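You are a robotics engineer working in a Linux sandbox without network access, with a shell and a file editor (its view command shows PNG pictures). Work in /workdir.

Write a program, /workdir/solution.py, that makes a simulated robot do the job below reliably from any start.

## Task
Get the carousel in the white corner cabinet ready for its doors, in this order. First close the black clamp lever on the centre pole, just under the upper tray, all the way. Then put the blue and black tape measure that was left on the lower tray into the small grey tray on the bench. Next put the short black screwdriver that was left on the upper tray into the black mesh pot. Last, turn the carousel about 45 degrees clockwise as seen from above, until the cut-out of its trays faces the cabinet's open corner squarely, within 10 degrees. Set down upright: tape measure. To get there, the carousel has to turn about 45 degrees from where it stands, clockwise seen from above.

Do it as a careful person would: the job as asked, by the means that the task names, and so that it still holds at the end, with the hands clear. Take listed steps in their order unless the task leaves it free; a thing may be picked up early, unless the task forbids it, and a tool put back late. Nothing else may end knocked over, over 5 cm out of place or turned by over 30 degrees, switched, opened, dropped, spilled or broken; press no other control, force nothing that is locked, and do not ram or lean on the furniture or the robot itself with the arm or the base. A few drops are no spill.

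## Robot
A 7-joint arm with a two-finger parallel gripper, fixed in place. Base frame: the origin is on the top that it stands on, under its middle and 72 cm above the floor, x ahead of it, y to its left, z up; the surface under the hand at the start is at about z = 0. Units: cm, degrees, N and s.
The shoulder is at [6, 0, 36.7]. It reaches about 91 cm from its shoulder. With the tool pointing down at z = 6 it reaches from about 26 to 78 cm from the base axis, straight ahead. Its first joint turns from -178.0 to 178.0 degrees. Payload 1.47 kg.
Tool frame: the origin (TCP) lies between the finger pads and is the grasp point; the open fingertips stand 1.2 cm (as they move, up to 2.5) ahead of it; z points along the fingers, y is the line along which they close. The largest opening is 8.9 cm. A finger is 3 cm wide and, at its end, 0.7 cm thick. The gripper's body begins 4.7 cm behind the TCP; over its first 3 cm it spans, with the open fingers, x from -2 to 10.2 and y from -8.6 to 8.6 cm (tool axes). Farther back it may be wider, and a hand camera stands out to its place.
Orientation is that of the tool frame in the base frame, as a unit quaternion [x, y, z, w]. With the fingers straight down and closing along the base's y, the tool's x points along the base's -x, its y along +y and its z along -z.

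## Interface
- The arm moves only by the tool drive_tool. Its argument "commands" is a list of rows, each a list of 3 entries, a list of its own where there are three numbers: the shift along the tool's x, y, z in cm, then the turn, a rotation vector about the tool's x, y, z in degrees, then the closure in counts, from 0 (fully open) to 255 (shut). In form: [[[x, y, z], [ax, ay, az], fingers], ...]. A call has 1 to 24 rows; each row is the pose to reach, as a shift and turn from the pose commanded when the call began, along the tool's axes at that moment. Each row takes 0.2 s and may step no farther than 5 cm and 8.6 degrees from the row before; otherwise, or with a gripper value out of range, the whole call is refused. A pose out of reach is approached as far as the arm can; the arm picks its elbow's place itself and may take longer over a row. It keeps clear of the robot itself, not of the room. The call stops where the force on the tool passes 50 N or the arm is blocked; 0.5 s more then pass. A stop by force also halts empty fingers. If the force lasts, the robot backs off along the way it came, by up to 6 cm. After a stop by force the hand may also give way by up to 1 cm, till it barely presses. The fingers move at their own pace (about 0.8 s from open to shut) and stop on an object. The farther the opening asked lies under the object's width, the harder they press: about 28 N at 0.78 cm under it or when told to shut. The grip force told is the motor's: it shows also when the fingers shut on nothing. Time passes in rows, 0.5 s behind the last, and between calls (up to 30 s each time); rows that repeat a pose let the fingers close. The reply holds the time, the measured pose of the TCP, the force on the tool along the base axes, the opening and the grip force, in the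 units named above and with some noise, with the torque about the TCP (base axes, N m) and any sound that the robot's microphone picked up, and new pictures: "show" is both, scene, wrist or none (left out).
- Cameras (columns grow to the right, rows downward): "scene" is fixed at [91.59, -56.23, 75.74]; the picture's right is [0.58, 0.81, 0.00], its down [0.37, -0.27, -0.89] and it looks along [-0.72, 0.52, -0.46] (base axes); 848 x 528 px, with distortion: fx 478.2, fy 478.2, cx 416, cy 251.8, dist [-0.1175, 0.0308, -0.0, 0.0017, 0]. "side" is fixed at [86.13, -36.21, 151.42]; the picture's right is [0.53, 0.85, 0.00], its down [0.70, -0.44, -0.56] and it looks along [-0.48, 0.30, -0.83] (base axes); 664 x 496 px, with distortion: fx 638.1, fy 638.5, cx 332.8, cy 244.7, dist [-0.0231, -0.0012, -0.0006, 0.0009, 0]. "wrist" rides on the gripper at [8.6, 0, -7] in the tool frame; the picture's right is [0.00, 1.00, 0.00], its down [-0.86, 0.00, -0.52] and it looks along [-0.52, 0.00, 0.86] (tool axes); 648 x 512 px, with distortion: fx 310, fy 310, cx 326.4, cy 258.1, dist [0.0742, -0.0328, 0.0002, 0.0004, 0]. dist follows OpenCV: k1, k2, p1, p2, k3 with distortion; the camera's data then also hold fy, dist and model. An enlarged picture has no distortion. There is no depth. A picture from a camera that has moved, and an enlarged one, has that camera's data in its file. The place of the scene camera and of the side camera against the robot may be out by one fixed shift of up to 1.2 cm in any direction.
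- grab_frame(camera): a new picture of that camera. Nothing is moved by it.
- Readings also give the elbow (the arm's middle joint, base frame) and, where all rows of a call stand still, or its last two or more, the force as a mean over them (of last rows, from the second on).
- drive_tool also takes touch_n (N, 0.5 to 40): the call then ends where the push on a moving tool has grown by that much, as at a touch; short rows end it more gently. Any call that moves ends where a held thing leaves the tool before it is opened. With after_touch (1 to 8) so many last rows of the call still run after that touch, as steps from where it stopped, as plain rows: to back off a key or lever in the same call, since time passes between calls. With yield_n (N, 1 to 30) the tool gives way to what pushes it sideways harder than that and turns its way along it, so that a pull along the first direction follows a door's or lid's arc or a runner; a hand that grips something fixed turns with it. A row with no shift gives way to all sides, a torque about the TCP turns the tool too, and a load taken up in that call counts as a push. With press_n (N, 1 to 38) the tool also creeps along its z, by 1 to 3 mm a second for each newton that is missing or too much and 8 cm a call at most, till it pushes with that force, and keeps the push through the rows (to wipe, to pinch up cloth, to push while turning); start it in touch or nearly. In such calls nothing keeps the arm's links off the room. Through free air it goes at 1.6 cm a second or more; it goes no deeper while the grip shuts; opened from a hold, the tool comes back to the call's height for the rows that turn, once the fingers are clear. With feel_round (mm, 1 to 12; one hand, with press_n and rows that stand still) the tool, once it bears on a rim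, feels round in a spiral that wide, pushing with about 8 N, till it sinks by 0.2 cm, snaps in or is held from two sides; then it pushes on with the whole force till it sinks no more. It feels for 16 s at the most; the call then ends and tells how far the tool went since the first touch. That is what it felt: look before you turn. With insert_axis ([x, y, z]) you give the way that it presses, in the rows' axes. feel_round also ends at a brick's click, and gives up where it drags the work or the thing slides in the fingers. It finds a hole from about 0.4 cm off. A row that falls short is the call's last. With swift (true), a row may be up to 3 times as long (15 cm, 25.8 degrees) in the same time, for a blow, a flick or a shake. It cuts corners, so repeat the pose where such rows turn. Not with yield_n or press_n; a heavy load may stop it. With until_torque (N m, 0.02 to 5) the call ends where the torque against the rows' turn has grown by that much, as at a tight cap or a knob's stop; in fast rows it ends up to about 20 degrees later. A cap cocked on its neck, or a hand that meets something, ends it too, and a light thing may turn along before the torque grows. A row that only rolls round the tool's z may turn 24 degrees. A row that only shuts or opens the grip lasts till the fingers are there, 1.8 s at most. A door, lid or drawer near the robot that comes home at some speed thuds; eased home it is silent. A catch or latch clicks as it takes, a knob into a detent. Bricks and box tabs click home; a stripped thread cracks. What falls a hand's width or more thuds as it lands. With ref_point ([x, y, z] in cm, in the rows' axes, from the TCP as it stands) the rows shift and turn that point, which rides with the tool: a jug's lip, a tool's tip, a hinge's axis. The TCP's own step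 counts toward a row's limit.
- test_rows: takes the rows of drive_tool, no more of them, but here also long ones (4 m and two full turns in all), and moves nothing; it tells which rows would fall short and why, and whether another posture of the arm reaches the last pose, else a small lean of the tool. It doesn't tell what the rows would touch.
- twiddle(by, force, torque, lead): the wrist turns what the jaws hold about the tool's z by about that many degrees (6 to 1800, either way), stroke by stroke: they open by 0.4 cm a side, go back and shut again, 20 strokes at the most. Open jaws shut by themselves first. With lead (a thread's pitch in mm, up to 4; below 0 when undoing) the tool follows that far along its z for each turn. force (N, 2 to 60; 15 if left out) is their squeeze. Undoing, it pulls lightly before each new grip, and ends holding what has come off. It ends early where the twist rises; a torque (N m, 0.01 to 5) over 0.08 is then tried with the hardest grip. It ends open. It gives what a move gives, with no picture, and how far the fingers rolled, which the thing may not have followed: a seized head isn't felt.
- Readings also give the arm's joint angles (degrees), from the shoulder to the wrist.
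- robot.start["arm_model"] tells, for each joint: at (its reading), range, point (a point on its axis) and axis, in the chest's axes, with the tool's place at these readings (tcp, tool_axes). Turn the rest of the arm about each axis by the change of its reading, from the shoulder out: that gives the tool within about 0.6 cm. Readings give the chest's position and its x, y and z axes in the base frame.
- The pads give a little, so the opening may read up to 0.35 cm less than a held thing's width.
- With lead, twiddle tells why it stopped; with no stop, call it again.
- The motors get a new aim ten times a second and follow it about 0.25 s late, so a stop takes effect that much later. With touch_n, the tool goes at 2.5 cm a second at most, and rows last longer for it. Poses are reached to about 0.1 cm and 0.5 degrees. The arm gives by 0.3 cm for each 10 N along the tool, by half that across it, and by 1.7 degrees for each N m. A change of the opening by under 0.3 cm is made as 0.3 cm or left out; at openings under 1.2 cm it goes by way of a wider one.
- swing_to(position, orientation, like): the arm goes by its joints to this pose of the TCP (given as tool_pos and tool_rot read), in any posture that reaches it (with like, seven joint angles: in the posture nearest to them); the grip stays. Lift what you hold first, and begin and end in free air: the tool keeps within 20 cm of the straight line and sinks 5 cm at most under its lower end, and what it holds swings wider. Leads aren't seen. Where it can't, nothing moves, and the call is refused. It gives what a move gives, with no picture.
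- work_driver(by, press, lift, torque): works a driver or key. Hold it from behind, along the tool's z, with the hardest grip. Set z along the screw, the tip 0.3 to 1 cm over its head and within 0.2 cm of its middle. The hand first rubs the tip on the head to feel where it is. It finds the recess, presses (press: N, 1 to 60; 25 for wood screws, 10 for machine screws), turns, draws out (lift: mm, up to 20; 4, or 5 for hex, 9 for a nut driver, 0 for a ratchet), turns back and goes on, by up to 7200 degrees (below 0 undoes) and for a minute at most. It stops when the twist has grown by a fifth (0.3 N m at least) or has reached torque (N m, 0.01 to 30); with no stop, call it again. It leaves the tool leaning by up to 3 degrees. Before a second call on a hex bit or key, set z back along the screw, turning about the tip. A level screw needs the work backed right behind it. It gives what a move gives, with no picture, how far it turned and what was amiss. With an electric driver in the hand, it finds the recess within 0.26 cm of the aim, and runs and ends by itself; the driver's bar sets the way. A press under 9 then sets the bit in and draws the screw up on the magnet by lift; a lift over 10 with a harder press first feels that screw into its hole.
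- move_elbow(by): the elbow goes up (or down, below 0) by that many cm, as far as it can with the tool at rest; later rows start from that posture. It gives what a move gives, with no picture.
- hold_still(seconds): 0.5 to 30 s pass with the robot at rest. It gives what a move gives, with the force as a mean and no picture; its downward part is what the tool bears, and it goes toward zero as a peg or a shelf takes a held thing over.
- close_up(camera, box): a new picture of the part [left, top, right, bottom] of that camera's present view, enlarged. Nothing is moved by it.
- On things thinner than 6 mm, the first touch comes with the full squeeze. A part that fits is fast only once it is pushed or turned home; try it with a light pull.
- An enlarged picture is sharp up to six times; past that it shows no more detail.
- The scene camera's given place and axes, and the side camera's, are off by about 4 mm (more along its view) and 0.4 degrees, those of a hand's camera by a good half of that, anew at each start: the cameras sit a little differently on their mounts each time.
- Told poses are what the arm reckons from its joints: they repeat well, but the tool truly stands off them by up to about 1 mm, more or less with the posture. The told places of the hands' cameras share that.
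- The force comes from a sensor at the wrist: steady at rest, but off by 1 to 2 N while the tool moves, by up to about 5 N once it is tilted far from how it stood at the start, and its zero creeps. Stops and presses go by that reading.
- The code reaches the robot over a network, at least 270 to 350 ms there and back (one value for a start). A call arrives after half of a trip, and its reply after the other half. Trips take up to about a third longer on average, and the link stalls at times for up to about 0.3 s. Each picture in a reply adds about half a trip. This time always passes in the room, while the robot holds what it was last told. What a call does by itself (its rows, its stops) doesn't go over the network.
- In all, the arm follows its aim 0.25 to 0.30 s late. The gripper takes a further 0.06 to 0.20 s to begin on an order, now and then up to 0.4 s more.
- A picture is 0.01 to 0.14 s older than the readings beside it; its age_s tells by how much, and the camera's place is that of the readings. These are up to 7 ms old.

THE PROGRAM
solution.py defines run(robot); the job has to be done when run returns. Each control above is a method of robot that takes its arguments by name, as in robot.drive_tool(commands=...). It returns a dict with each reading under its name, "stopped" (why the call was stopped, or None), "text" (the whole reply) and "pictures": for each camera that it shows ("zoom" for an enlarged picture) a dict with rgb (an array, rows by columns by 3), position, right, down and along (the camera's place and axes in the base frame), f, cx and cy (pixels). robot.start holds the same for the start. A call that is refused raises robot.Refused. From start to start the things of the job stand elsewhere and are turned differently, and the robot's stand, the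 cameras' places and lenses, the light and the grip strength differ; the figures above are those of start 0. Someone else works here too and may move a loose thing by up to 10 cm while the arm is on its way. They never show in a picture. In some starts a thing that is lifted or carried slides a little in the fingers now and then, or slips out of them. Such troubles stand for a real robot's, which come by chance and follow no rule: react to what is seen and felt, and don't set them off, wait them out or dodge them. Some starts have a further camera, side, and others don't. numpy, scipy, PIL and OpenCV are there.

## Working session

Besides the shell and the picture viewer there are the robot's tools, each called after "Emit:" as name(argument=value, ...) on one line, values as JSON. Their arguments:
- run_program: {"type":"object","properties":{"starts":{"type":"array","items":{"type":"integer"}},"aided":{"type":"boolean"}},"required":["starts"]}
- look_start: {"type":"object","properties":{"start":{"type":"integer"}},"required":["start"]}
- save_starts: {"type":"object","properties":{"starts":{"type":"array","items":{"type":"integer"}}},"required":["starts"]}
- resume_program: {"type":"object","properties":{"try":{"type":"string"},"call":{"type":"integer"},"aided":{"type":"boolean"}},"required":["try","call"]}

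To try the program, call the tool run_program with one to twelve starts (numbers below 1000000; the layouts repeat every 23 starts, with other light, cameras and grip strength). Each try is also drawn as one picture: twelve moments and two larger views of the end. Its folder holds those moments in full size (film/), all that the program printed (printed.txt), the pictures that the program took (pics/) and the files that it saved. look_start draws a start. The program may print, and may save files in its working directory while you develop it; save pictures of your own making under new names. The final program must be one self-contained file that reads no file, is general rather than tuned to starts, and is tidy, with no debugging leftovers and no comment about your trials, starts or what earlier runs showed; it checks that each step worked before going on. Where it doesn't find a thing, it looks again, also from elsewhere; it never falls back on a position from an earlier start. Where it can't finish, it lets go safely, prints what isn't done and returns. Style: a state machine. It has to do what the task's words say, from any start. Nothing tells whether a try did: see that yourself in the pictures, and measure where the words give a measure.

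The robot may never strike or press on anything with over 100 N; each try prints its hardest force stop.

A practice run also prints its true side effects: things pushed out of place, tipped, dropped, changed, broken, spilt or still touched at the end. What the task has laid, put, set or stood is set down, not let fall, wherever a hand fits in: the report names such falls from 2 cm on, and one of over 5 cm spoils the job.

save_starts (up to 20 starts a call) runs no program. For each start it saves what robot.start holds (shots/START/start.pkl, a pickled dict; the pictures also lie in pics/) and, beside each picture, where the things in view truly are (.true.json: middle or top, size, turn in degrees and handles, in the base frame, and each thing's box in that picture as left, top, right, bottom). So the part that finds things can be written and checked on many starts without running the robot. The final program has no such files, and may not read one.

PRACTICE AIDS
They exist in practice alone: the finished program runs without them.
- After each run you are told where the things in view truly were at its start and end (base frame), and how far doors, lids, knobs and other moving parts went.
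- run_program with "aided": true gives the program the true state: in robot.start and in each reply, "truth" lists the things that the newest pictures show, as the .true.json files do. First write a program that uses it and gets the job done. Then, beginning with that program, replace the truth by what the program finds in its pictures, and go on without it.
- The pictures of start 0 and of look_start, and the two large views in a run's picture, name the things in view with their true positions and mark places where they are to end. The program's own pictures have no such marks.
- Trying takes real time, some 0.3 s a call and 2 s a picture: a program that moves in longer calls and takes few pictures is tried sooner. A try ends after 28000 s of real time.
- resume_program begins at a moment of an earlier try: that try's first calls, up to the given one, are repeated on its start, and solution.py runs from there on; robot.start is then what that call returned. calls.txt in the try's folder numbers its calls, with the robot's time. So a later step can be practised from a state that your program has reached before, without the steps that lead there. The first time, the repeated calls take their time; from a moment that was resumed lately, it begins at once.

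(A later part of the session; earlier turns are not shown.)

```bash
cd /workdir; ls; wc -l src/*.py dev/*.py | tail -80; ls runs | tail -30
```

```text
dev
m.png
m0.png
m1.png
m2.png
m3.png
m7.png
m_003_start4.png
m_003_start5.png
m_side.png
m_wrist.png
pics
runs
shots
solution.py
src
start0
summ.py
   117 src/a_geom.py
   125 src/b_shapes.py
   380 src/c_plan.py
   404 src/d_vision.py
   129 src/e_motion.py
   173 src/f_work.py
   191 src/g_eyes.py
   211 src/h_job.py
    27 dev/aid.py
    23 dev/aid0.py
    38 dev/dbg.py
    27 dev/e1.py
    34 dev/e2.py
    18 dev/e3.py
    40 dev/e4.py
    42 dev/e5.py
    10 dev/e6.py
    20 dev/e7.py
    21 dev/fake.py
    27 dev/g1.py
    12 dev/g10.py
    11 dev/g11.py
    21 dev/g2.py
    19 dev/g3.py
    19 dev/g4.py
    16 dev/g5.py
    19 dev/g6.py
    14 dev/g7.py
    22 dev/g8.py
    11 dev/g9.py
    53 dev/kin.py
     9 dev/lay.py
    19 dev/lib.py
    12 dev/plot.py
    38 dev/run.py
    10 dev/s1.py
    20 dev/s2.py
    22 dev/s3.py
     7 dev/s4.py
    23 dev/s5.py
    16 dev/s6.py
    12 dev/t1.py
    61 dev/u.py
    16 dev/v1.py
    25 dev/v10.py
    17 dev/v11.py
    10 dev/v12.py
    21 dev/v13.py
    28 dev/v14.py
    13 dev/v15.py
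    26 dev/v16.py
    14 dev/v17.py
     8 dev/v18.py
    21 dev/v19.py
    15 dev/v2.py
    15 dev/v20.py
    16 dev/v21.py
    11 dev/v22.py
     8 dev/v23.py
    10 dev/v3.py
     7 dev/v4.py
    38 dev/v5.py
    10 dev/v6.py
    21 dev/v7.py
    30 dev/v8.py
    14 dev/v9.py
  2917 total
004_start5
005_start5
006_start0
006_start7
007_start0
007_start4
008_start0
008_start2
008_start4
008_start5
009_start11
009_start15
009_start18
009_start2
009_start5
009_start9
012_start0
012_start4
012_start7
012_start9
013_start0
013_start4
014_start4
015_start0
016_start1
016_start10
016_start12
016_start2
016_start3
016_start5
```

```bash
cd /workdir; cat src/a_geom.py src/b_shapes.py
```

```text
"""Get the corner cabinet's carousel ready for its doors.

A state machine closes the clamp lever, moves the tape measure to the grey tray and the
screwdriver to the mesh pot, and turns the carousel square. The program knows the shapes of
the things and of the arm; where they are it finds in its pictures. Units: cm, degrees, N.
"""
import itertools
from collections import Counter, namedtuple

import cv2
import numpy as np
from scipy.optimize import least_squares, minimize
from scipy.spatial.transform import Rotation

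X, Y, Z = np.eye(3)


# ---------------------------------------------------------------- geometry

def unit(v):
    v = np.asarray(v, float)
    return v / np.linalg.norm(v, axis=-1, keepdims=True)


def rot(axis, degrees):
    """Rotation matrix about an axis, or a stack of them for an array of angles."""
    x, y, z = unit(axis)
    k = np.array([[0, -z, y], [z, 0, -x], [-y, x, 0]])
    a = np.radians(degrees)[..., None, None]
    return np.eye(3) + np.sin(a) * k + (1 - np.cos(a)) * (k @ k)


def heading(degrees):
    a = np.radians(degrees)
    return np.stack([np.cos(a), np.sin(a), np.zeros_like(a)], -1)


def bearing(v):
    return np.degrees(np.arctan2(v[1], v[0]))


def wrap(degrees, period=360):
    return (degrees + period / 2) % period - period / 2


def frame(origin, axes=np.eye(3)):
    pose = np.eye(4)
    pose[:3, :3], pose[:3, 3] = axes, origin
    return pose


def flat_frame(x, y, yaw, z=0.0):
    return frame([x, y, z], rot(Z, yaw))


def tool_frame(tcp, along, closing):
    """Tool pose whose fingers point along one direction and close along another."""
    z = unit(along)
    y = unit(closing - z * (closing @ z))
    return frame(tcp, np.column_stack([np.cross(y, z), y, z]))


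def shifted(pose, by):
    return frame(pose[:3, 3] + by, pose[:3, :3])


def backed_off(pose, by):
    return shifted(pose, -by * pose[:3, 2])


def to_base(pose, points):
    return np.asarray(points, float) @ pose[:3, :3].T + pose[:3, 3]


def to_local(pose, points):
    return (np.asarray(points, float) - pose[:3, 3]) @ pose[:3, :3]


def offset(a, b):
    """Shift and rotation vector that lead from pose a to pose b, in a's axes."""
    step = np.linalg.inv(a) @ b
    return step[:3, 3], Rotation.from_matrix(step[:3, :3]).as_rotvec(degrees=True)


def between(a, b, step=1.5, turn=5.0):
    """Poses along the straight way from a to b, without a."""
    shift, spin = offset(a, b)
    n = int(np.ceil(max(np.linalg.norm(shift) / step, np.linalg.norm(spin) / turn, 1)))
    return [a @ frame(shift * t, Rotation.from_rotvec(spin * t, degrees=True).as_matrix())
            for t in np.arange(1, n + 1) / n]


def arc(radius, first, last, count, z=0.0):
    return radius * heading(np.linspace(first, last, count)) + z * Z


def beyond(*excess):
    """Signed distance to a solid from the amounts by which each of its sides is passed."""
    outside = np.sqrt(sum(np.maximum(e, 0) ** 2 for e in excess))
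    return outside + np.minimum(np.maximum.reduce(excess), 0)


def box_distance(p, low, high):
    return beyond(*[np.maximum(low[i] - p[..., i], p[..., i] - high[i]) for i in range(3)])


def post_distance(p, x, y, radius, low, high):
    return beyond(np.hypot(p[..., 0] - x, p[..., 1] - y) - radius,
                  np.maximum(low - p[..., 2], p[..., 2] - high))


def rod_distance(p, a, b, radius):
    a, b = np.asarray(a, float), np.asarray(b, float)
    t = np.clip((p - a) @ (b - a) / ((b - a) @ (b - a)), 0, 1)
    return np.linalg.norm(p - a - t[..., None] * (b - a), axis=-1) - radius


# ---------------------------------------------------------------- shapes
# Cabinet frame: origin on the bench under the pole, x out through the open corner.
# Carousel frame: the same origin, x through the middle of the trays' cut-out.

LOWER_TRAY, UPPER_TRAY = 9.4, 40.9
TRAY_DEPTH, TRAY_LIP = 2.3, 1.2
RAIL_RADIUS, RAIL_HEIGHT, RAIL_EDGE = 40.25, 4.3, 7.8
RIB_RADII, RIB_END = np.arange(9.0, 37.1, 3.5), 49.7
POLE_RADIUS, TURN_TO_MAKE = 1.25, 45.0
PANEL_INNER, PANEL_OUTER, PANEL_FRONT, PANEL_BACK, PANEL_TOP = 42.1, 44.0, 9.5, -46.8, 85.5
LEVER_BEARING, LEVER_PIVOT, LEVER_TRAVEL = -93.0, np.array([7.4, 34.6]), 70.0
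LEVER_SPINE = np.array([[7.6, 34.6], [8.1, 31.3], [10.3, 28.2], [13.9, 26.9]])
BIN_HALF, BIN_HEIGHT, BIN_FLOOR = np.array([5.2, 7.2]), 4.6, 0.3
POT_RADIUS, POT_HEIGHT, POT_FLOOR = 4.0, 9.8, 0.6
STAND_TOP = 10.0
STAND_LOW, STAND_HIGH, MAST = (-14, -13.2, 0), (14, 21.2, STAND_TOP), (-9.5, 16.5)

# Along the bench's edges, from the pole: its front edge, and room kept for the doors and tools.
BENCH_EDGE, DOOR_TOP, CLUTTER_TOP = 77.2, 5.8, 6.5
BENCH = (-50, -50, 0), (BENCH_EDGE, 150, 0)
LEVELS = UPPER_TRAY, STAND_TOP, LOWER_TRAY, DOOR_TOP, 0.0
DOOR_SIDES, DOOR_ENDS = ((-16.4, 14.3), (19.5, 49.8)), (55.8, 130.0)
BENCH_CLUTTER = [((-17, 55, 0), (50.5, 137, DOOR_TOP)), ((26, 55, 0), (34, 62, 11)), ((-1, 55, 0), (7, 62, 11)),
                 ((39, 21, 0), (47, 49, 5.5)), ((-60, 44, 0), (-17, 140, 10))]


def rail_outline():
    """The rail round a carousel tray, in the carousel frame."""
    edge = [(2.7, 2.7), (4.2, 2.3), (7.5, 2.6), (20, RAIL_EDGE), (35, RAIL_EDGE), (37.3, 7.1), (39.2, 5.2)]
    half = np.column_stack([edge, np.zeros(len(edge))]) @ rot(Z, -45).T
    half = np.vstack([half, arc(RAIL_RADIUS, -41.7, -180, 56)])
    return np.vstack([half, half[-2:0:-1] * [1, -1, 1]])


def rail_distance_map(reach=60, cell=0.1):
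    size = int(2 * reach / cell) + 1
    inside = np.zeros((size, size), np.uint8)
    cv2.fillPoly(inside, [np.round((rail_outline()[:, :2] + reach) / cell).astype(np.int32)], 1)
    table = cell * (cv2.distanceTransform(1 - inside, cv2.DIST_L2, 5)
                    - cv2.distanceTransform(inside, cv2.DIST_L2, 5))

    def look_up(p):
        i = np.clip((p[..., :2] + reach) / cell + 0.5, 0, size - 1).astype(int)
        return table[i[..., 1], i[..., 0]]
    return look_up


outside_rail = rail_distance_map()


def lever_points(points, opening):
    """Points (radius, height) of the open lever at another opening, in the carousel frame."""
    a = np.radians(LEVER_TRAVEL - opening)
    turn = np.array([[np.cos(a), np.sin(a)], [-np.sin(a), np.cos(a)]])
    r, z = np.moveaxis((np.asarray(points) - LEVER_PIVOT) @ turn.T + LEVER_PIVOT, -1, 0)
    return r[..., None] * heading(LEVER_BEARING) + z[..., None] * Z


def tape_distance(p):
    face = np.where(p[..., 2] > 0, np.hypot(p[..., 0], p[..., 2]) - 3.6,
                    beyond(np.abs(p[..., 0]) - 3.6, -3.35 - p[..., 2]))
    return beyond(face, np.abs(p[..., 1]) - 1.75)


def driver_distance(p):
    return np.minimum(rod_distance(p, (-3.0, 0, 0), (-1.0, 0, 0), 1.8), rod_distance(p, (0, 0, 0), (4.4, 0, 0), 0.3))


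def pot_distance(p):
    return beyond(np.abs(np.hypot(p[..., 0], p[..., 1]) - POT_RADIUS) - 0.2, p[..., 2] - POT_HEIGHT)


def bin_distance(p):
    flare = 0.1 * np.clip(BIN_HEIGHT - p[..., 2], 0, BIN_HEIGHT)
    wall = beyond(np.abs(p[..., 0]) - BIN_HALF[0] + flare, np.abs(p[..., 1]) - BIN_HALF[1] + flare)
    return beyond(np.abs(wall) - 0.15, p[..., 2] - BIN_HEIGHT)


SOLIDS = {"tape": tape_distance, "driver": driver_distance, "pot": pot_distance, "bin": bin_distance}
TAPE_HALF_HEIGHT, DRIVER_TIP, HANDLE_WIDTH = 3.35, 4.8, 3.5
DRIVER_REST = frame(1.33 * Z, rot(Y, 6.6))
LOAD_BALLS = {
    "tape": np.array([(x, 0, z, 1.6) for x in (-2, 0, 2) for z in (-1.75, 0)] + [(-1, 0, 1.6, 1.6), (1.2, 0, 1.6, 1.7)]
                     + [(x, y, -3.05, 0.3) for x in (-3.3, 3.3) for y in (-1.25, 1.25)]),
    "driver": np.array([(-3.0, 0, 0, 1.8), (-2, 0, 0, 1.7), (-0.7, 0, 0, 1.4), (1.6, 0, 0, 0.3), (3, 0, 0, 0.3),
                        (4.5, 0, 0, 0.3)])}


# Balls that cover the arm's links, with all joints at zero: link, x, y, z, radius.
LINK_BALLS = np.array([
    (0, 6, 0, 14, 5.0), (0, 6, 0, 19, 4.8), (0, 6, 0, 24, 4.8), (0, 6, 0, 29, 4.9),
    (0, 6, -1, 36, 5.1), (0, 6, 3, 36.7, 5.0),
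    (1, 6, 7.3, 36.7, 5.4), (1, 6, 7.3, 42, 5.3), (1, 6, 7.3, 47, 5.2), (1, 6, 0, 47, 4.9),
    (1, 6, 0, 52, 4.6), (1, 6, 0, 56, 4.5),
    (2, 6.8, 0, 60, 4.5), (2, 9, 1, 63.5, 4.5), (2, 11.25, 1.5, 66, 4.8), (2, 11.25, -3, 66, 4.4),
    (3, 11.25, -7.3, 66, 4.7), (3, 7.4, -7.2, 70, 4.2), (3, 3.5, -6.6, 74, 4.6), (3, 3.5, -3, 74, 4.3),
    (3, 3.5, 0.3, 74, 4.6), (3, 3.5, 0, 79, 4.4), (3, 3.5, 0, 83, 4.4),
    (4, 3.5, -0.5, 86.5, 4.4), (4, 3.5, -4.5, 90.5, 3.9), (4, 3.5, -6.6, 95, 3.7),
    (4, 3.5, -6.2, 100.25, 4.4), (4, 3.5, -2.5, 100.25, 4.1),
    (5, 3.5, 0.3, 100.25, 4.3), (5, -0.4, 0, 100.6, 4.1), (5, -4.2, 0, 100.3, 4.4), (5, -3.6, 0, 104.5, 4.2)])

# Balls that cover the gripper's body and what is mounted on it, in the tool frame.
BODY_BALLS = np.array(
    [(0, 0, -16.5, 4.0), (0, -4.4, -16.5, 1.4), (-4.2, 0, -8.8, 1.9), (-4.2, 0, -10.8, 1.9),
     (9.3, 0, -8.2, 2.4), (6.2, 0, -10.6, 1.3)]
    + [(0, y, -13, 3.8) for y in (-1.2, 1.2)] + [(0, y, -9.7, 3.2) for y in (-2.1, 2.1)]
    + [(x, y, -6.3, 1.9) for x in (-0.9, 0.9) for y in (-3.5, -1.2, 1.2, 3.5)])
FULL_OPENING = 8.89


def finger_reach(opening):
    """How far the fingertips stand ahead of the TCP."""
    return np.interp(opening, [0, 3.7, 6.0, 7.5, FULL_OPENING], [2.5, 2.4, 2.1, 1.7, 1.2])


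def finger_balls(opening):
    half, tip = opening / 2, finger_reach(opening)
    knee = [np.interp(opening, [0, 3.7, FULL_OPENING], v) for v in ([4.3, 6.0, 7.8], [-4.4, -5.0, -6.8])]
    balls = [(x, half + 0.33, tip - back, 0.4) for x in (-1.25, 1.25) for back in (0.35, 1.5, 2.6, 3.7)]
    balls += [(0, half + 0.33, tip - 0.35, 0.4), (0, half + 0.6, tip - 1.4, 0.8), (0, half + 0.6, tip - 2.9, 0.8)]
    balls += [(x, half + 0.9, tip - 4.6, 0.9) for x in (-0.7, 0.7)]
    balls += [(0, half + 2.4, tip - 6.0, 1.2), (0, *knee, 1.2)]
    return np.vstack([balls, np.array(balls) * [1, -1, 1, 1]])
```

```bash
cd /workdir; cat src/g_eyes.py src/h_job.py
```

```text
# ---------------------------------------------------------------- looking

def alike(a, b):
    shift, spin = offset(a, b)
    return np.linalg.norm(shift) < 1.5 and np.linalg.norm(spin) < 12


# A place to look from and a point to look at, in the cabinet frame, and the surface that is seen there.
Outlook = namedtuple("Outlook", "eye target level")
OUTLOOKS = [Outlook(np.array(eye), np.array([*target, level + 2]), level) for eye, target, level in (
    ((42, 0, 72), (18, -4), UPPER_TRAY), ((44, -10, 64), (16, -12), UPPER_TRAY), ((40, 12, 60), (4, -14), UPPER_TRAY),
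    ((50, 4, 33), (22, -6), LOWER_TRAY), ((52, 12, 27), (16, -10), LOWER_TRAY), ((46, -10, 32), (10, -8), LOWER_TRAY),
    ((93, 8, 48), (94, 2), 0.0), ((100, 26, 45), (112, 26), 0.0), ((56, 8, 45), (56, 0), 0.0),
    ((70, 36, 45), (66, 44), 0.0), ((92, -14, 45), (78, -22), 0.0))]


class Eyes:
    """Takes pictures and keeps the room up to date with what they show."""

    SURE = {"tape": 0.55, "driver": 0.66, "pot": 0.42, "bin": 0.68}
    HOME = {"tape": LOWER_TRAY, "driver": UPPER_TRAY, "pot": 0.0, "bin": 0.0}

    def __init__(self, hand):
        self.hand, self.robot, self.room = hand, hand.robot, hand.planner.room
        self.ribs, self.standpoint, self.seen, self.turn_seen = RibFit(), (None, None), [], False

    def view(self, picture):
        view = View(picture, self.ribs.mount)
        view.hide(self.hand.balls())
        return view

    def look(self):
        return self.view(self.robot.grab_frame(camera="wrist")["pictures"]["wrist"])

    def zoom(self, view, point, radius):
        """An enlarged picture of a ball round a point; the view itself if that is out of it."""
        if not view.shows(point):
            return view
        size = np.array(view.gray.shape[::-1])
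        half = np.clip(view.f * radius / view.depth(point) / size[1], 1 / 12, 0.5) * size
        middle = np.clip(view.project(point), half, size - half)
        box = [int(v) for v in (*(middle - half), *(middle + half))]
        return self.view(self.robot.close_up(camera="wrist", box=box)["pictures"]["zoom"])

    def look_from(self, outlook):
        """A picture from an outlook. One of a tray also tells where the pole is and how the carousel stands."""
        if self.standpoint[0] is not outlook or self.standpoint[1] is not self.hand.reply:
            eyes = outlook.eye + np.array([(0, 0, 0), (2, 4, 0), (0, -4, -2), (-2, 4, -1), (5, 0, -3)])
            self.hand.aim_camera(*(to_base(self.room.cabinet, p) for p in (eyes, outlook.target)))
            self.standpoint = outlook, self.hand.reply
        view = self.look()
        self.seen = [*self.seen[-5:], view]
        self.turn_seen = outlook.level > 0 and self.study_tray(view, outlook.level)
        return view

    def look_at(self, target, rises=(85, 65, 45, 30), far=35):
        """A picture of a point, from as steep above it as the way is free."""
        eyes = np.array([target + far * rot(Z, around) @ rot(Y, -rise) @ X for rise in rises for around in range(0, 360, 60)])
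        free = self.room.distance(np.linspace(eyes, target, 20)[:-4], list(SOLIDS)).min(0) > 1.2
        self.hand.aim_camera(eyes[free], target)
        return self.look()

    def study_tray(self, view, level):
        """Fit the carousel to the ribs of a tray. Returns whether its turn could be measured."""
        room = self.room
        carousel = shifted(room.carousel, rib_shift(view, room.carousel, level) if len(self.ribs.sightings) < 2 else 0)
        pole = self.ribs.add(view, carousel, level)
        if pole is None:
            return False
        room.cabinet = frame(pole, room.cabinet[:3, :3])
        turn = rib_turn(view, room.cabinet, level, room.turn)
        room.turn = room.turn if turn is None else turn
        return turn is not None

    def locate_cabinet(self):
        """Place the cabinet roughly by its edges in all cameras, and then closely by the upper tray's ribs."""
        wrist = self.look()
        fixed = [View(self.robot.grab_frame(camera=camera)["pictures"][camera])
                 for camera in self.robot.start["pictures"] if camera != "wrist"]
        self.ribs = RibFit()
        self.room.cabinet, self.room.turn = guess_cabinet([wrist, *fixed]), TURN_TO_MAKE
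        self.study_tray(wrist, UPPER_TRAY)
        self.measure_turn()
        self.look_from(OUTLOOKS[1])
        self.square_up()

    def square_up(self):
        """Turn the cabinet about its pole until its edges lie on those in the hand's latest pictures."""
        for view in self.seen:
            view.pose = view.told @ self.ribs.mount
        x, y, yaw = *self.room.cabinet[:2, 3], bearing(self.room.cabinet[:3, 0])
        turns = span(2.5, 0.1)
        fit = edge_support([EdgeMap(view, 1) for view in self.seen], np.array([(x, y, yaw + t) for t in turns]), 1.0)
        best = turns[fit.argmax()]
        self.room.cabinet, self.room.turn = flat_frame(x, y, yaw + best), self.room.turn - best

    def measure_turn(self):
        for outlook in OUTLOOKS[:6]:
            self.look_from(outlook)
            if self.turn_seen:
                return self.room.turn
        raise Setback("the carousel's cut-out was not seen")

    def measure_lever(self):
        for outlook in OUTLOOKS[3:6]:
            view = self.look_from(outlook)
            middle = to_base(self.room.carousel, lever_points(LEVER_SPINE[2], LEVER_TRAVEL / 2))
            opening = lever_opening(self.zoom(view, middle, 9), self.room.carousel)
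            if opening is not None:
                self.room.lever_opening = opening
                return opening
        raise Setback("the lever was not seen")

    def spot(self, name, view, levels, near, within):
        """Search a picture for a thing and check the best places in enlarged ones. Returns its pose or None."""
        for rough in Finder(name, view).search(self.room, levels, near, within)[:2]:
            middle = rough[:3, 3] + 4.5 * Z * (name == "pot")
            finder = Finder(name, self.zoom(view, middle, LOOKS[name].size + 1))
            fits = finder.search(self.room, [self.room.level_under(rough[:3, 3] + 0.5 * Z)], rough[:3, 3], 3)
            pose = max(map(finder.refine, [rough, *fits[:2]]), key=finder.score)
            if finder.score(pose) > self.SURE[name]:
                self.room.things[name] = pose
                return pose
        return None

    def find(self, name):
        """Look for a thing where it was last, or where the task says it is, and then from more places."""
        last, home = self.room.things.get(name), self.HOME[name]
        places = [outlook for outlook in OUTLOOKS if outlook.level == home]
        levels = [home] if last is None or home == 0 else LEVELS
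        if last is not None:
            at = to_local(self.room.cabinet, last[:3, 3])
            if self.room.level_under(last[:3, 3] + 0.5 * Z) != home or np.linalg.norm(places[0].target - at) > 22:
                places = [last[:3, 3], *sorted(OUTLOOKS, key=lambda outlook: np.linalg.norm(outlook.target - at))]
            else:
                places += [outlook for outlook in OUTLOOKS if outlook.level < home]
        for place in places:
            try:
                view = self.look_from(place) if isinstance(place, Outlook) else self.look_at(place)
            except Slipped:
                raise
            except Setback:
                continue
            pose = self.spot(name, view, levels, view.eye + 30 * view.pose[:3, 2], 55)
            if pose is not None:
                return pose
        raise Setback(f"the {name} was not found")

    def confirm(self, name):
        """Look at a thing from where the hand is. Returns its pose, or None if it is not seen near its last place."""
        view, last = self.look(), self.room.things[name]
        finder = Finder(name, view)
        pose = finder.refine(last, (0.5, 0.3, 0.15))
        if alike(pose, last) and finder.score(pose) > self.SURE[name] - 0.05:
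            self.room.things[name] = pose
            return pose
        return self.spot(name, view, [self.room.level_under(last[:3, 3] + 0.5 * Z)], last[:3, 3], 14)

    def peek(self, name):
        """Confirm a thing that the held one may hide, moving the hand a little to see it."""
        here, last = self.hand.pose, self.room.things[name]
        moves = grid((0, 5, 10), range(0, 360, 45), span(36, 12), span(30, 15))
        poses = np.array([shifted(here @ frame(0 * Z, rot(Y, nod) @ rot(X, tilt)), far * (heading(around) + 0.3 * Z))
                          for far, around, nod, tilt in moves])
        sight = Finder(name, self.look()).shares_in_sight(here @ np.linalg.inv(poses) @ last)
        steep = unit((poses @ self.hand.camera)[:, :3, 3] - last[:3, 3])[:, 2]
        worth = np.minimum(sight, 0.95) + 0.5 * steep - np.abs(moves) @ [0.005, 0, 0.002, 0.002]
        self.hand.drive_to_any(poses[np.argsort(-worth)[:60]])
        return self.confirm(name)

    def tape_is_in_bin(self):
        self.find("bin")
        bin_pose = self.room.things["bin"]
        pose = self.spot("tape", self.look(), [0.0], bin_pose[:3, 3], 20)
        return pose is not None and pose[2, 2] > 0.9 and (np.abs(to_local(bin_pose, pose[:3, 3])[:2]) < BIN_HALF - 1).all()

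    def driver_is_in_pot(self):
        """Whether the screwdriver shows through the mesh of the standing pot."""
        for rises in ((50,), (35,)):
            view = self.look_at(self.room.things["pot"][:3, 3] + 4 * Z, rises, 30)
            pot = self.spot("pot", view, [0.0], self.room.things["pot"][:3, 3], 14)
            if pot is not None:
                poses = pot @ leaning_drivers()
                scores = Finder("handle", self.zoom(view, pot[:3, 3] + 5 * Z, 9)).scores(poses, 0.5)
                print("  in pot", scores.max())
                if scores.max() > 0.3:
                    self.room.things["driver"] = poses[scores.argmax()]
                    return True
        return False


# ---------------------------------------------------------------- the job

class Job:
    """The state machine. Each state is a method that returns the next state, and is tried again after a setback."""

    TRIES = 8
    WORDS = {"lever": "closing the clamp lever", "tape": "putting the tape measure into the grey tray",
             "driver": "putting the screwdriver into the pot", "turn": "turning the carousel square"}

    def __init__(self, robot):
        self.room = Room()
        self.planner = Planner(Arm(robot.start), self.room)
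        self.hand = Hand(robot, self.planner)
        self.eyes = Eyes(self.hand)
        self.strategist = Strategist(self.planner)
        self.to_do, self.visits = list(self.WORDS), Counter()
        self.grasp, self.stages, self.doubted = None, None, None

    @property
    def step(self):
        return self.to_do[0]

    def run(self):
        state = self.survey
        while state:
            self.visits[state.__name__] += 1
            if self.visits[state.__name__] > self.TRIES:
                return self.give_up()
            print(f"{self.step}: {state.__name__}")
            try:
                state = state()
            except Setback as setback:
                print("  setback:", setback)
                state = self.recover if isinstance(setback, Slipped) else state
        print("The job is done.")

    def finish_step(self):
        self.to_do.pop(0)
        self.visits.clear()
        return {"tape": self.pick, "driver": self.pick, "turn": self.check_turn}[self.step] if self.to_do else None

    def survey(self):
        self.eyes.locate_cabinet()
        return self.find_things

    def find_things(self):
        for name in ("driver", "pot", "bin", "tape"):
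            if name not in self.room.things:
                self.eyes.find(name)
        self.eyes.square_up()
        return self.check_lever

    def check_lever(self):
        return self.finish_step() if self.eyes.measure_lever() < 9 else self.close_lever

    def close_lever(self):
        hand = self.hand
        hand.set_opening(0)
        courses = np.array([lever_course(self.room.carousel, side, pitch)
                            for side in (100, 95, 90, 85, 80, 70, 65, 60, 55) for pitch in range(-24, 5, 4)])
        room = np.minimum(self.planner.hand_clearance(courses[:, 0], 0),
                          self.planner.hand_clearance(courses, 0, None, ["lever", "hub"]).min(1))
        good = np.nonzero(room > 0.5)[0]
        ways = self.planner.ranked(courses[good], np.minimum(room[good], 1.5), hand.q, 0)
        if not ways:
            raise Setback("the lever is out of reach")
        course = courses[good[ways[hand.go([first for _, first, _ in ways[:2]])][0]]]
        inward = unit((self.room.cabinet[:3, 3] - course[-1, :3, 3]) * [1, 1, 0])
        firmness = min(self.visits["close_lever"] - 1, 3)
        hand.drive([*course[1:], shifted(course[-1], 0.5 * firmness * inward)], step=0.5, touch_n=8 + 7 * firmness)
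        self.room.lever_opening = 0.0
        hand.drive([shifted(course[-1], -4 * inward)])
        return self.check_lever

    def pick(self):
        name, hand = self.step, self.hand
        planned = self.eyes.find(name)
        grasp, first, self.stages = self.strategist.transfer(name, hand.q)
        hand.set_opening(self.strategist.gape(grasp))
        hand.go([first])
        pose = self.confirmed(name, planned, self.eyes.confirm(name))
        course = pick_course(pose, grasp)
        stopped = hand.drive(course[:4], touch_n=7)
        if stopped and hand.short_of(course[3]) > 0.8:
            hand.drive(course[:1])
            raise Setback("the hand met something on its way in")
        hand.set_opening(0)
        if abs(hand.opening - grasp.width) > 0.7:
            hand.set_opening(self.strategist.gape(grasp))
            hand.drive(course[:1])
            raise Setback(f"the fingers did not close on the {name} as expected")
        self.grasp, hand.load = grasp, carried(name, grasp.tool)
        del self.room.things[name]
        hand.drive(course[-1:], step=0.8)
        return self.place

    def confirmed(self, name, planned, seen):
        """The pose to work with after a last look. One that shows nothing is overruled by a second finding."""
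        if seen is None and self.doubted is not None and alike(self.doubted, planned):
            return planned
        self.doubted = planned if seen is None else None
        if seen is None or not alike(seen, planned):
            raise Setback(f"the {name} is not where it was")
        return seen

    def place(self):
        name, hand, receptacle = self.step, self.hand, RECEPTACLE[self.step]
        if self.stages:
            self.set_down(self.carry(self.stages, True))
            return self.pick
        planned = self.room.things[receptacle] if self.doubted is None else self.eyes.find(receptacle)
        goal = self.carry(self.strategist.goals(name), False)
        hover = hand.pose
        pose = self.confirmed(receptacle, planned, self.eyes.peek(receptacle))
        hand.drive([hover])
        self.set_down(pose @ np.linalg.inv(planned) @ goal)
        return self.check_placed

    def carry(self, goals, staged):
        """Take the held thing to a place above one of the goals. Returns the tool pose that sets it down."""
        ways = self.strategist.places(self.step, goals, self.grasp, self.hand.q, staged)
        if not ways:
            raise Setback(f"no way was found to set the {self.step} down")
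        return ways[self.hand.go([first for _, first in ways])][0]

    def set_down(self, goal):
        """Lower the held thing until it touches, or hangs as deep in the pot as the fingers allow, and let go."""
        name, hand = self.step, self.hand
        above = frame([*goal[:2, 3], hand.pose[2, 3]], goal[:3, :3])
        hangs = name == "driver" and not self.stages
        hand.drive([above])
        if not hand.drive([shifted(goal, 1.5 * Z)], step=0.5, touch_n=3.5):
            hand.drive([shifted(goal, -1.0 * Z * (not hangs))], step=0.15, touch_n=2.5)
        if hand.pose[2, 3] - goal[2, 3] > 2.2 and self.visits["place"] < self.TRIES - 3:
            hand.drive([above])
            raise Setback(f"the {name} met something on its way down")
        held, hand.load = hand.opening, None
        self.room.things[name] = hand.pose @ np.linalg.inv(self.grasp.tool)
        hand.set_opening(max(held, self.grasp.width) + RELEASE_GAP[name])
        if hangs:
            self.leave_pot(held)
        hand.drive([backed_off(hand.pose, 1.0 * (name == "tape")), above], step=1.0)

    def leave_pot(self, held):
        """Draw the fingers out, narrowing them if the pot's weight comes along."""
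        hand = self.hand
        down = hand.pose
        for narrower in (0.2, 0.8, 1.5):
            rest = hand.weigh()
            hand.drive([shifted(down, 1.5 * Z)], step=0.3)
            extra = hand.weigh() - rest
            print("  extra weight", extra)
            if extra < 0.7:
                return
            hand.drive([down], step=0.3, touch_n=3)
            hand.set_opening(held - narrower)

    def recover(self):
        """After a slip: the thing has come down somewhere near the place under the hand."""
        tcp = self.hand.pose[:3, 3]
        self.room.things[self.step] = frame([*tcp[:2], max(self.room.level_under(tcp), 0) + 2])
        near = np.linalg.norm((self.room.things[RECEPTACLE[self.step]][:3, 3] - tcp)[:2]) < 12
        return self.check_placed if near else self.pick

    def check_placed(self):
        placed = self.eyes.tape_is_in_bin() if self.step == "tape" else self.eyes.driver_is_in_pot()
        return self.finish_step() if placed else self.pick

    def check_turn(self):
        return self.finish_step() if abs(self.eyes.measure_turn()) < 4 else self.turn_carousel

    def turn_carousel(self):
        hand, turn = self.hand, self.room.turn
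        courses = np.array([turning_course(self.room.cabinet, turn, -0.7 * np.sign(turn), radius, flip, lean)
                            for radius in (29, 26, 32, 23) for flip in (1, -1) for lean in (0, 15, 30)])
        hand.set_opening(4.0)
        room = self.planner.hand_clearance(courses[:, [0, -1]], 4.0).min(1)
        good = np.nonzero(room > 1)[0]
        ways = self.planner.ranked(courses[good], -0.2 * (good // 6 + good % 3), hand.q, 4.0)
        if not ways:
            raise Setback("the carousel's rail is out of reach")
        course = courses[good[ways[hand.go([first for _, first, _ in ways[:5]])][0]]]
        if hand.drive(course[1:3], touch_n=6):
            hand.drive(course[:1])
            return self.check_turn
        hand.set_opening(1.3)
        if not hand.drive(course[3:-4], step=0.6, touch_n=25):
            hand.drive(course[-4:-2], step=0.2, touch_n=15)
        self.room.turn = 0.0
        hand.set_opening(4.0)
        hand.drive([shifted(hand.pose, 7 * Z)])
        return self.check_turn

    def give_up(self):
        """Set down what is held, if need be straight under the hand, and tell what is left."""
        hand = self.hand
        try:
            if hand.load is not None:
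                self.stages = list(self.strategist.stages(self.step, hand.pose))
                self.set_down(self.carry(self.stages, True))
        except Setback:
            if hand.load is not None:
                hand.load, above = None, hand.pose
                hand.drive([shifted(above, -above[2, 3] * Z)], step=0.5, touch_n=4)
                hand.set_opening(hand.opening + 1.5)
                hand.drive([above])
        print("Not done:", "; ".join(self.WORDS[step] for step in self.to_do))


def run(robot):
    Job(robot).run()
```

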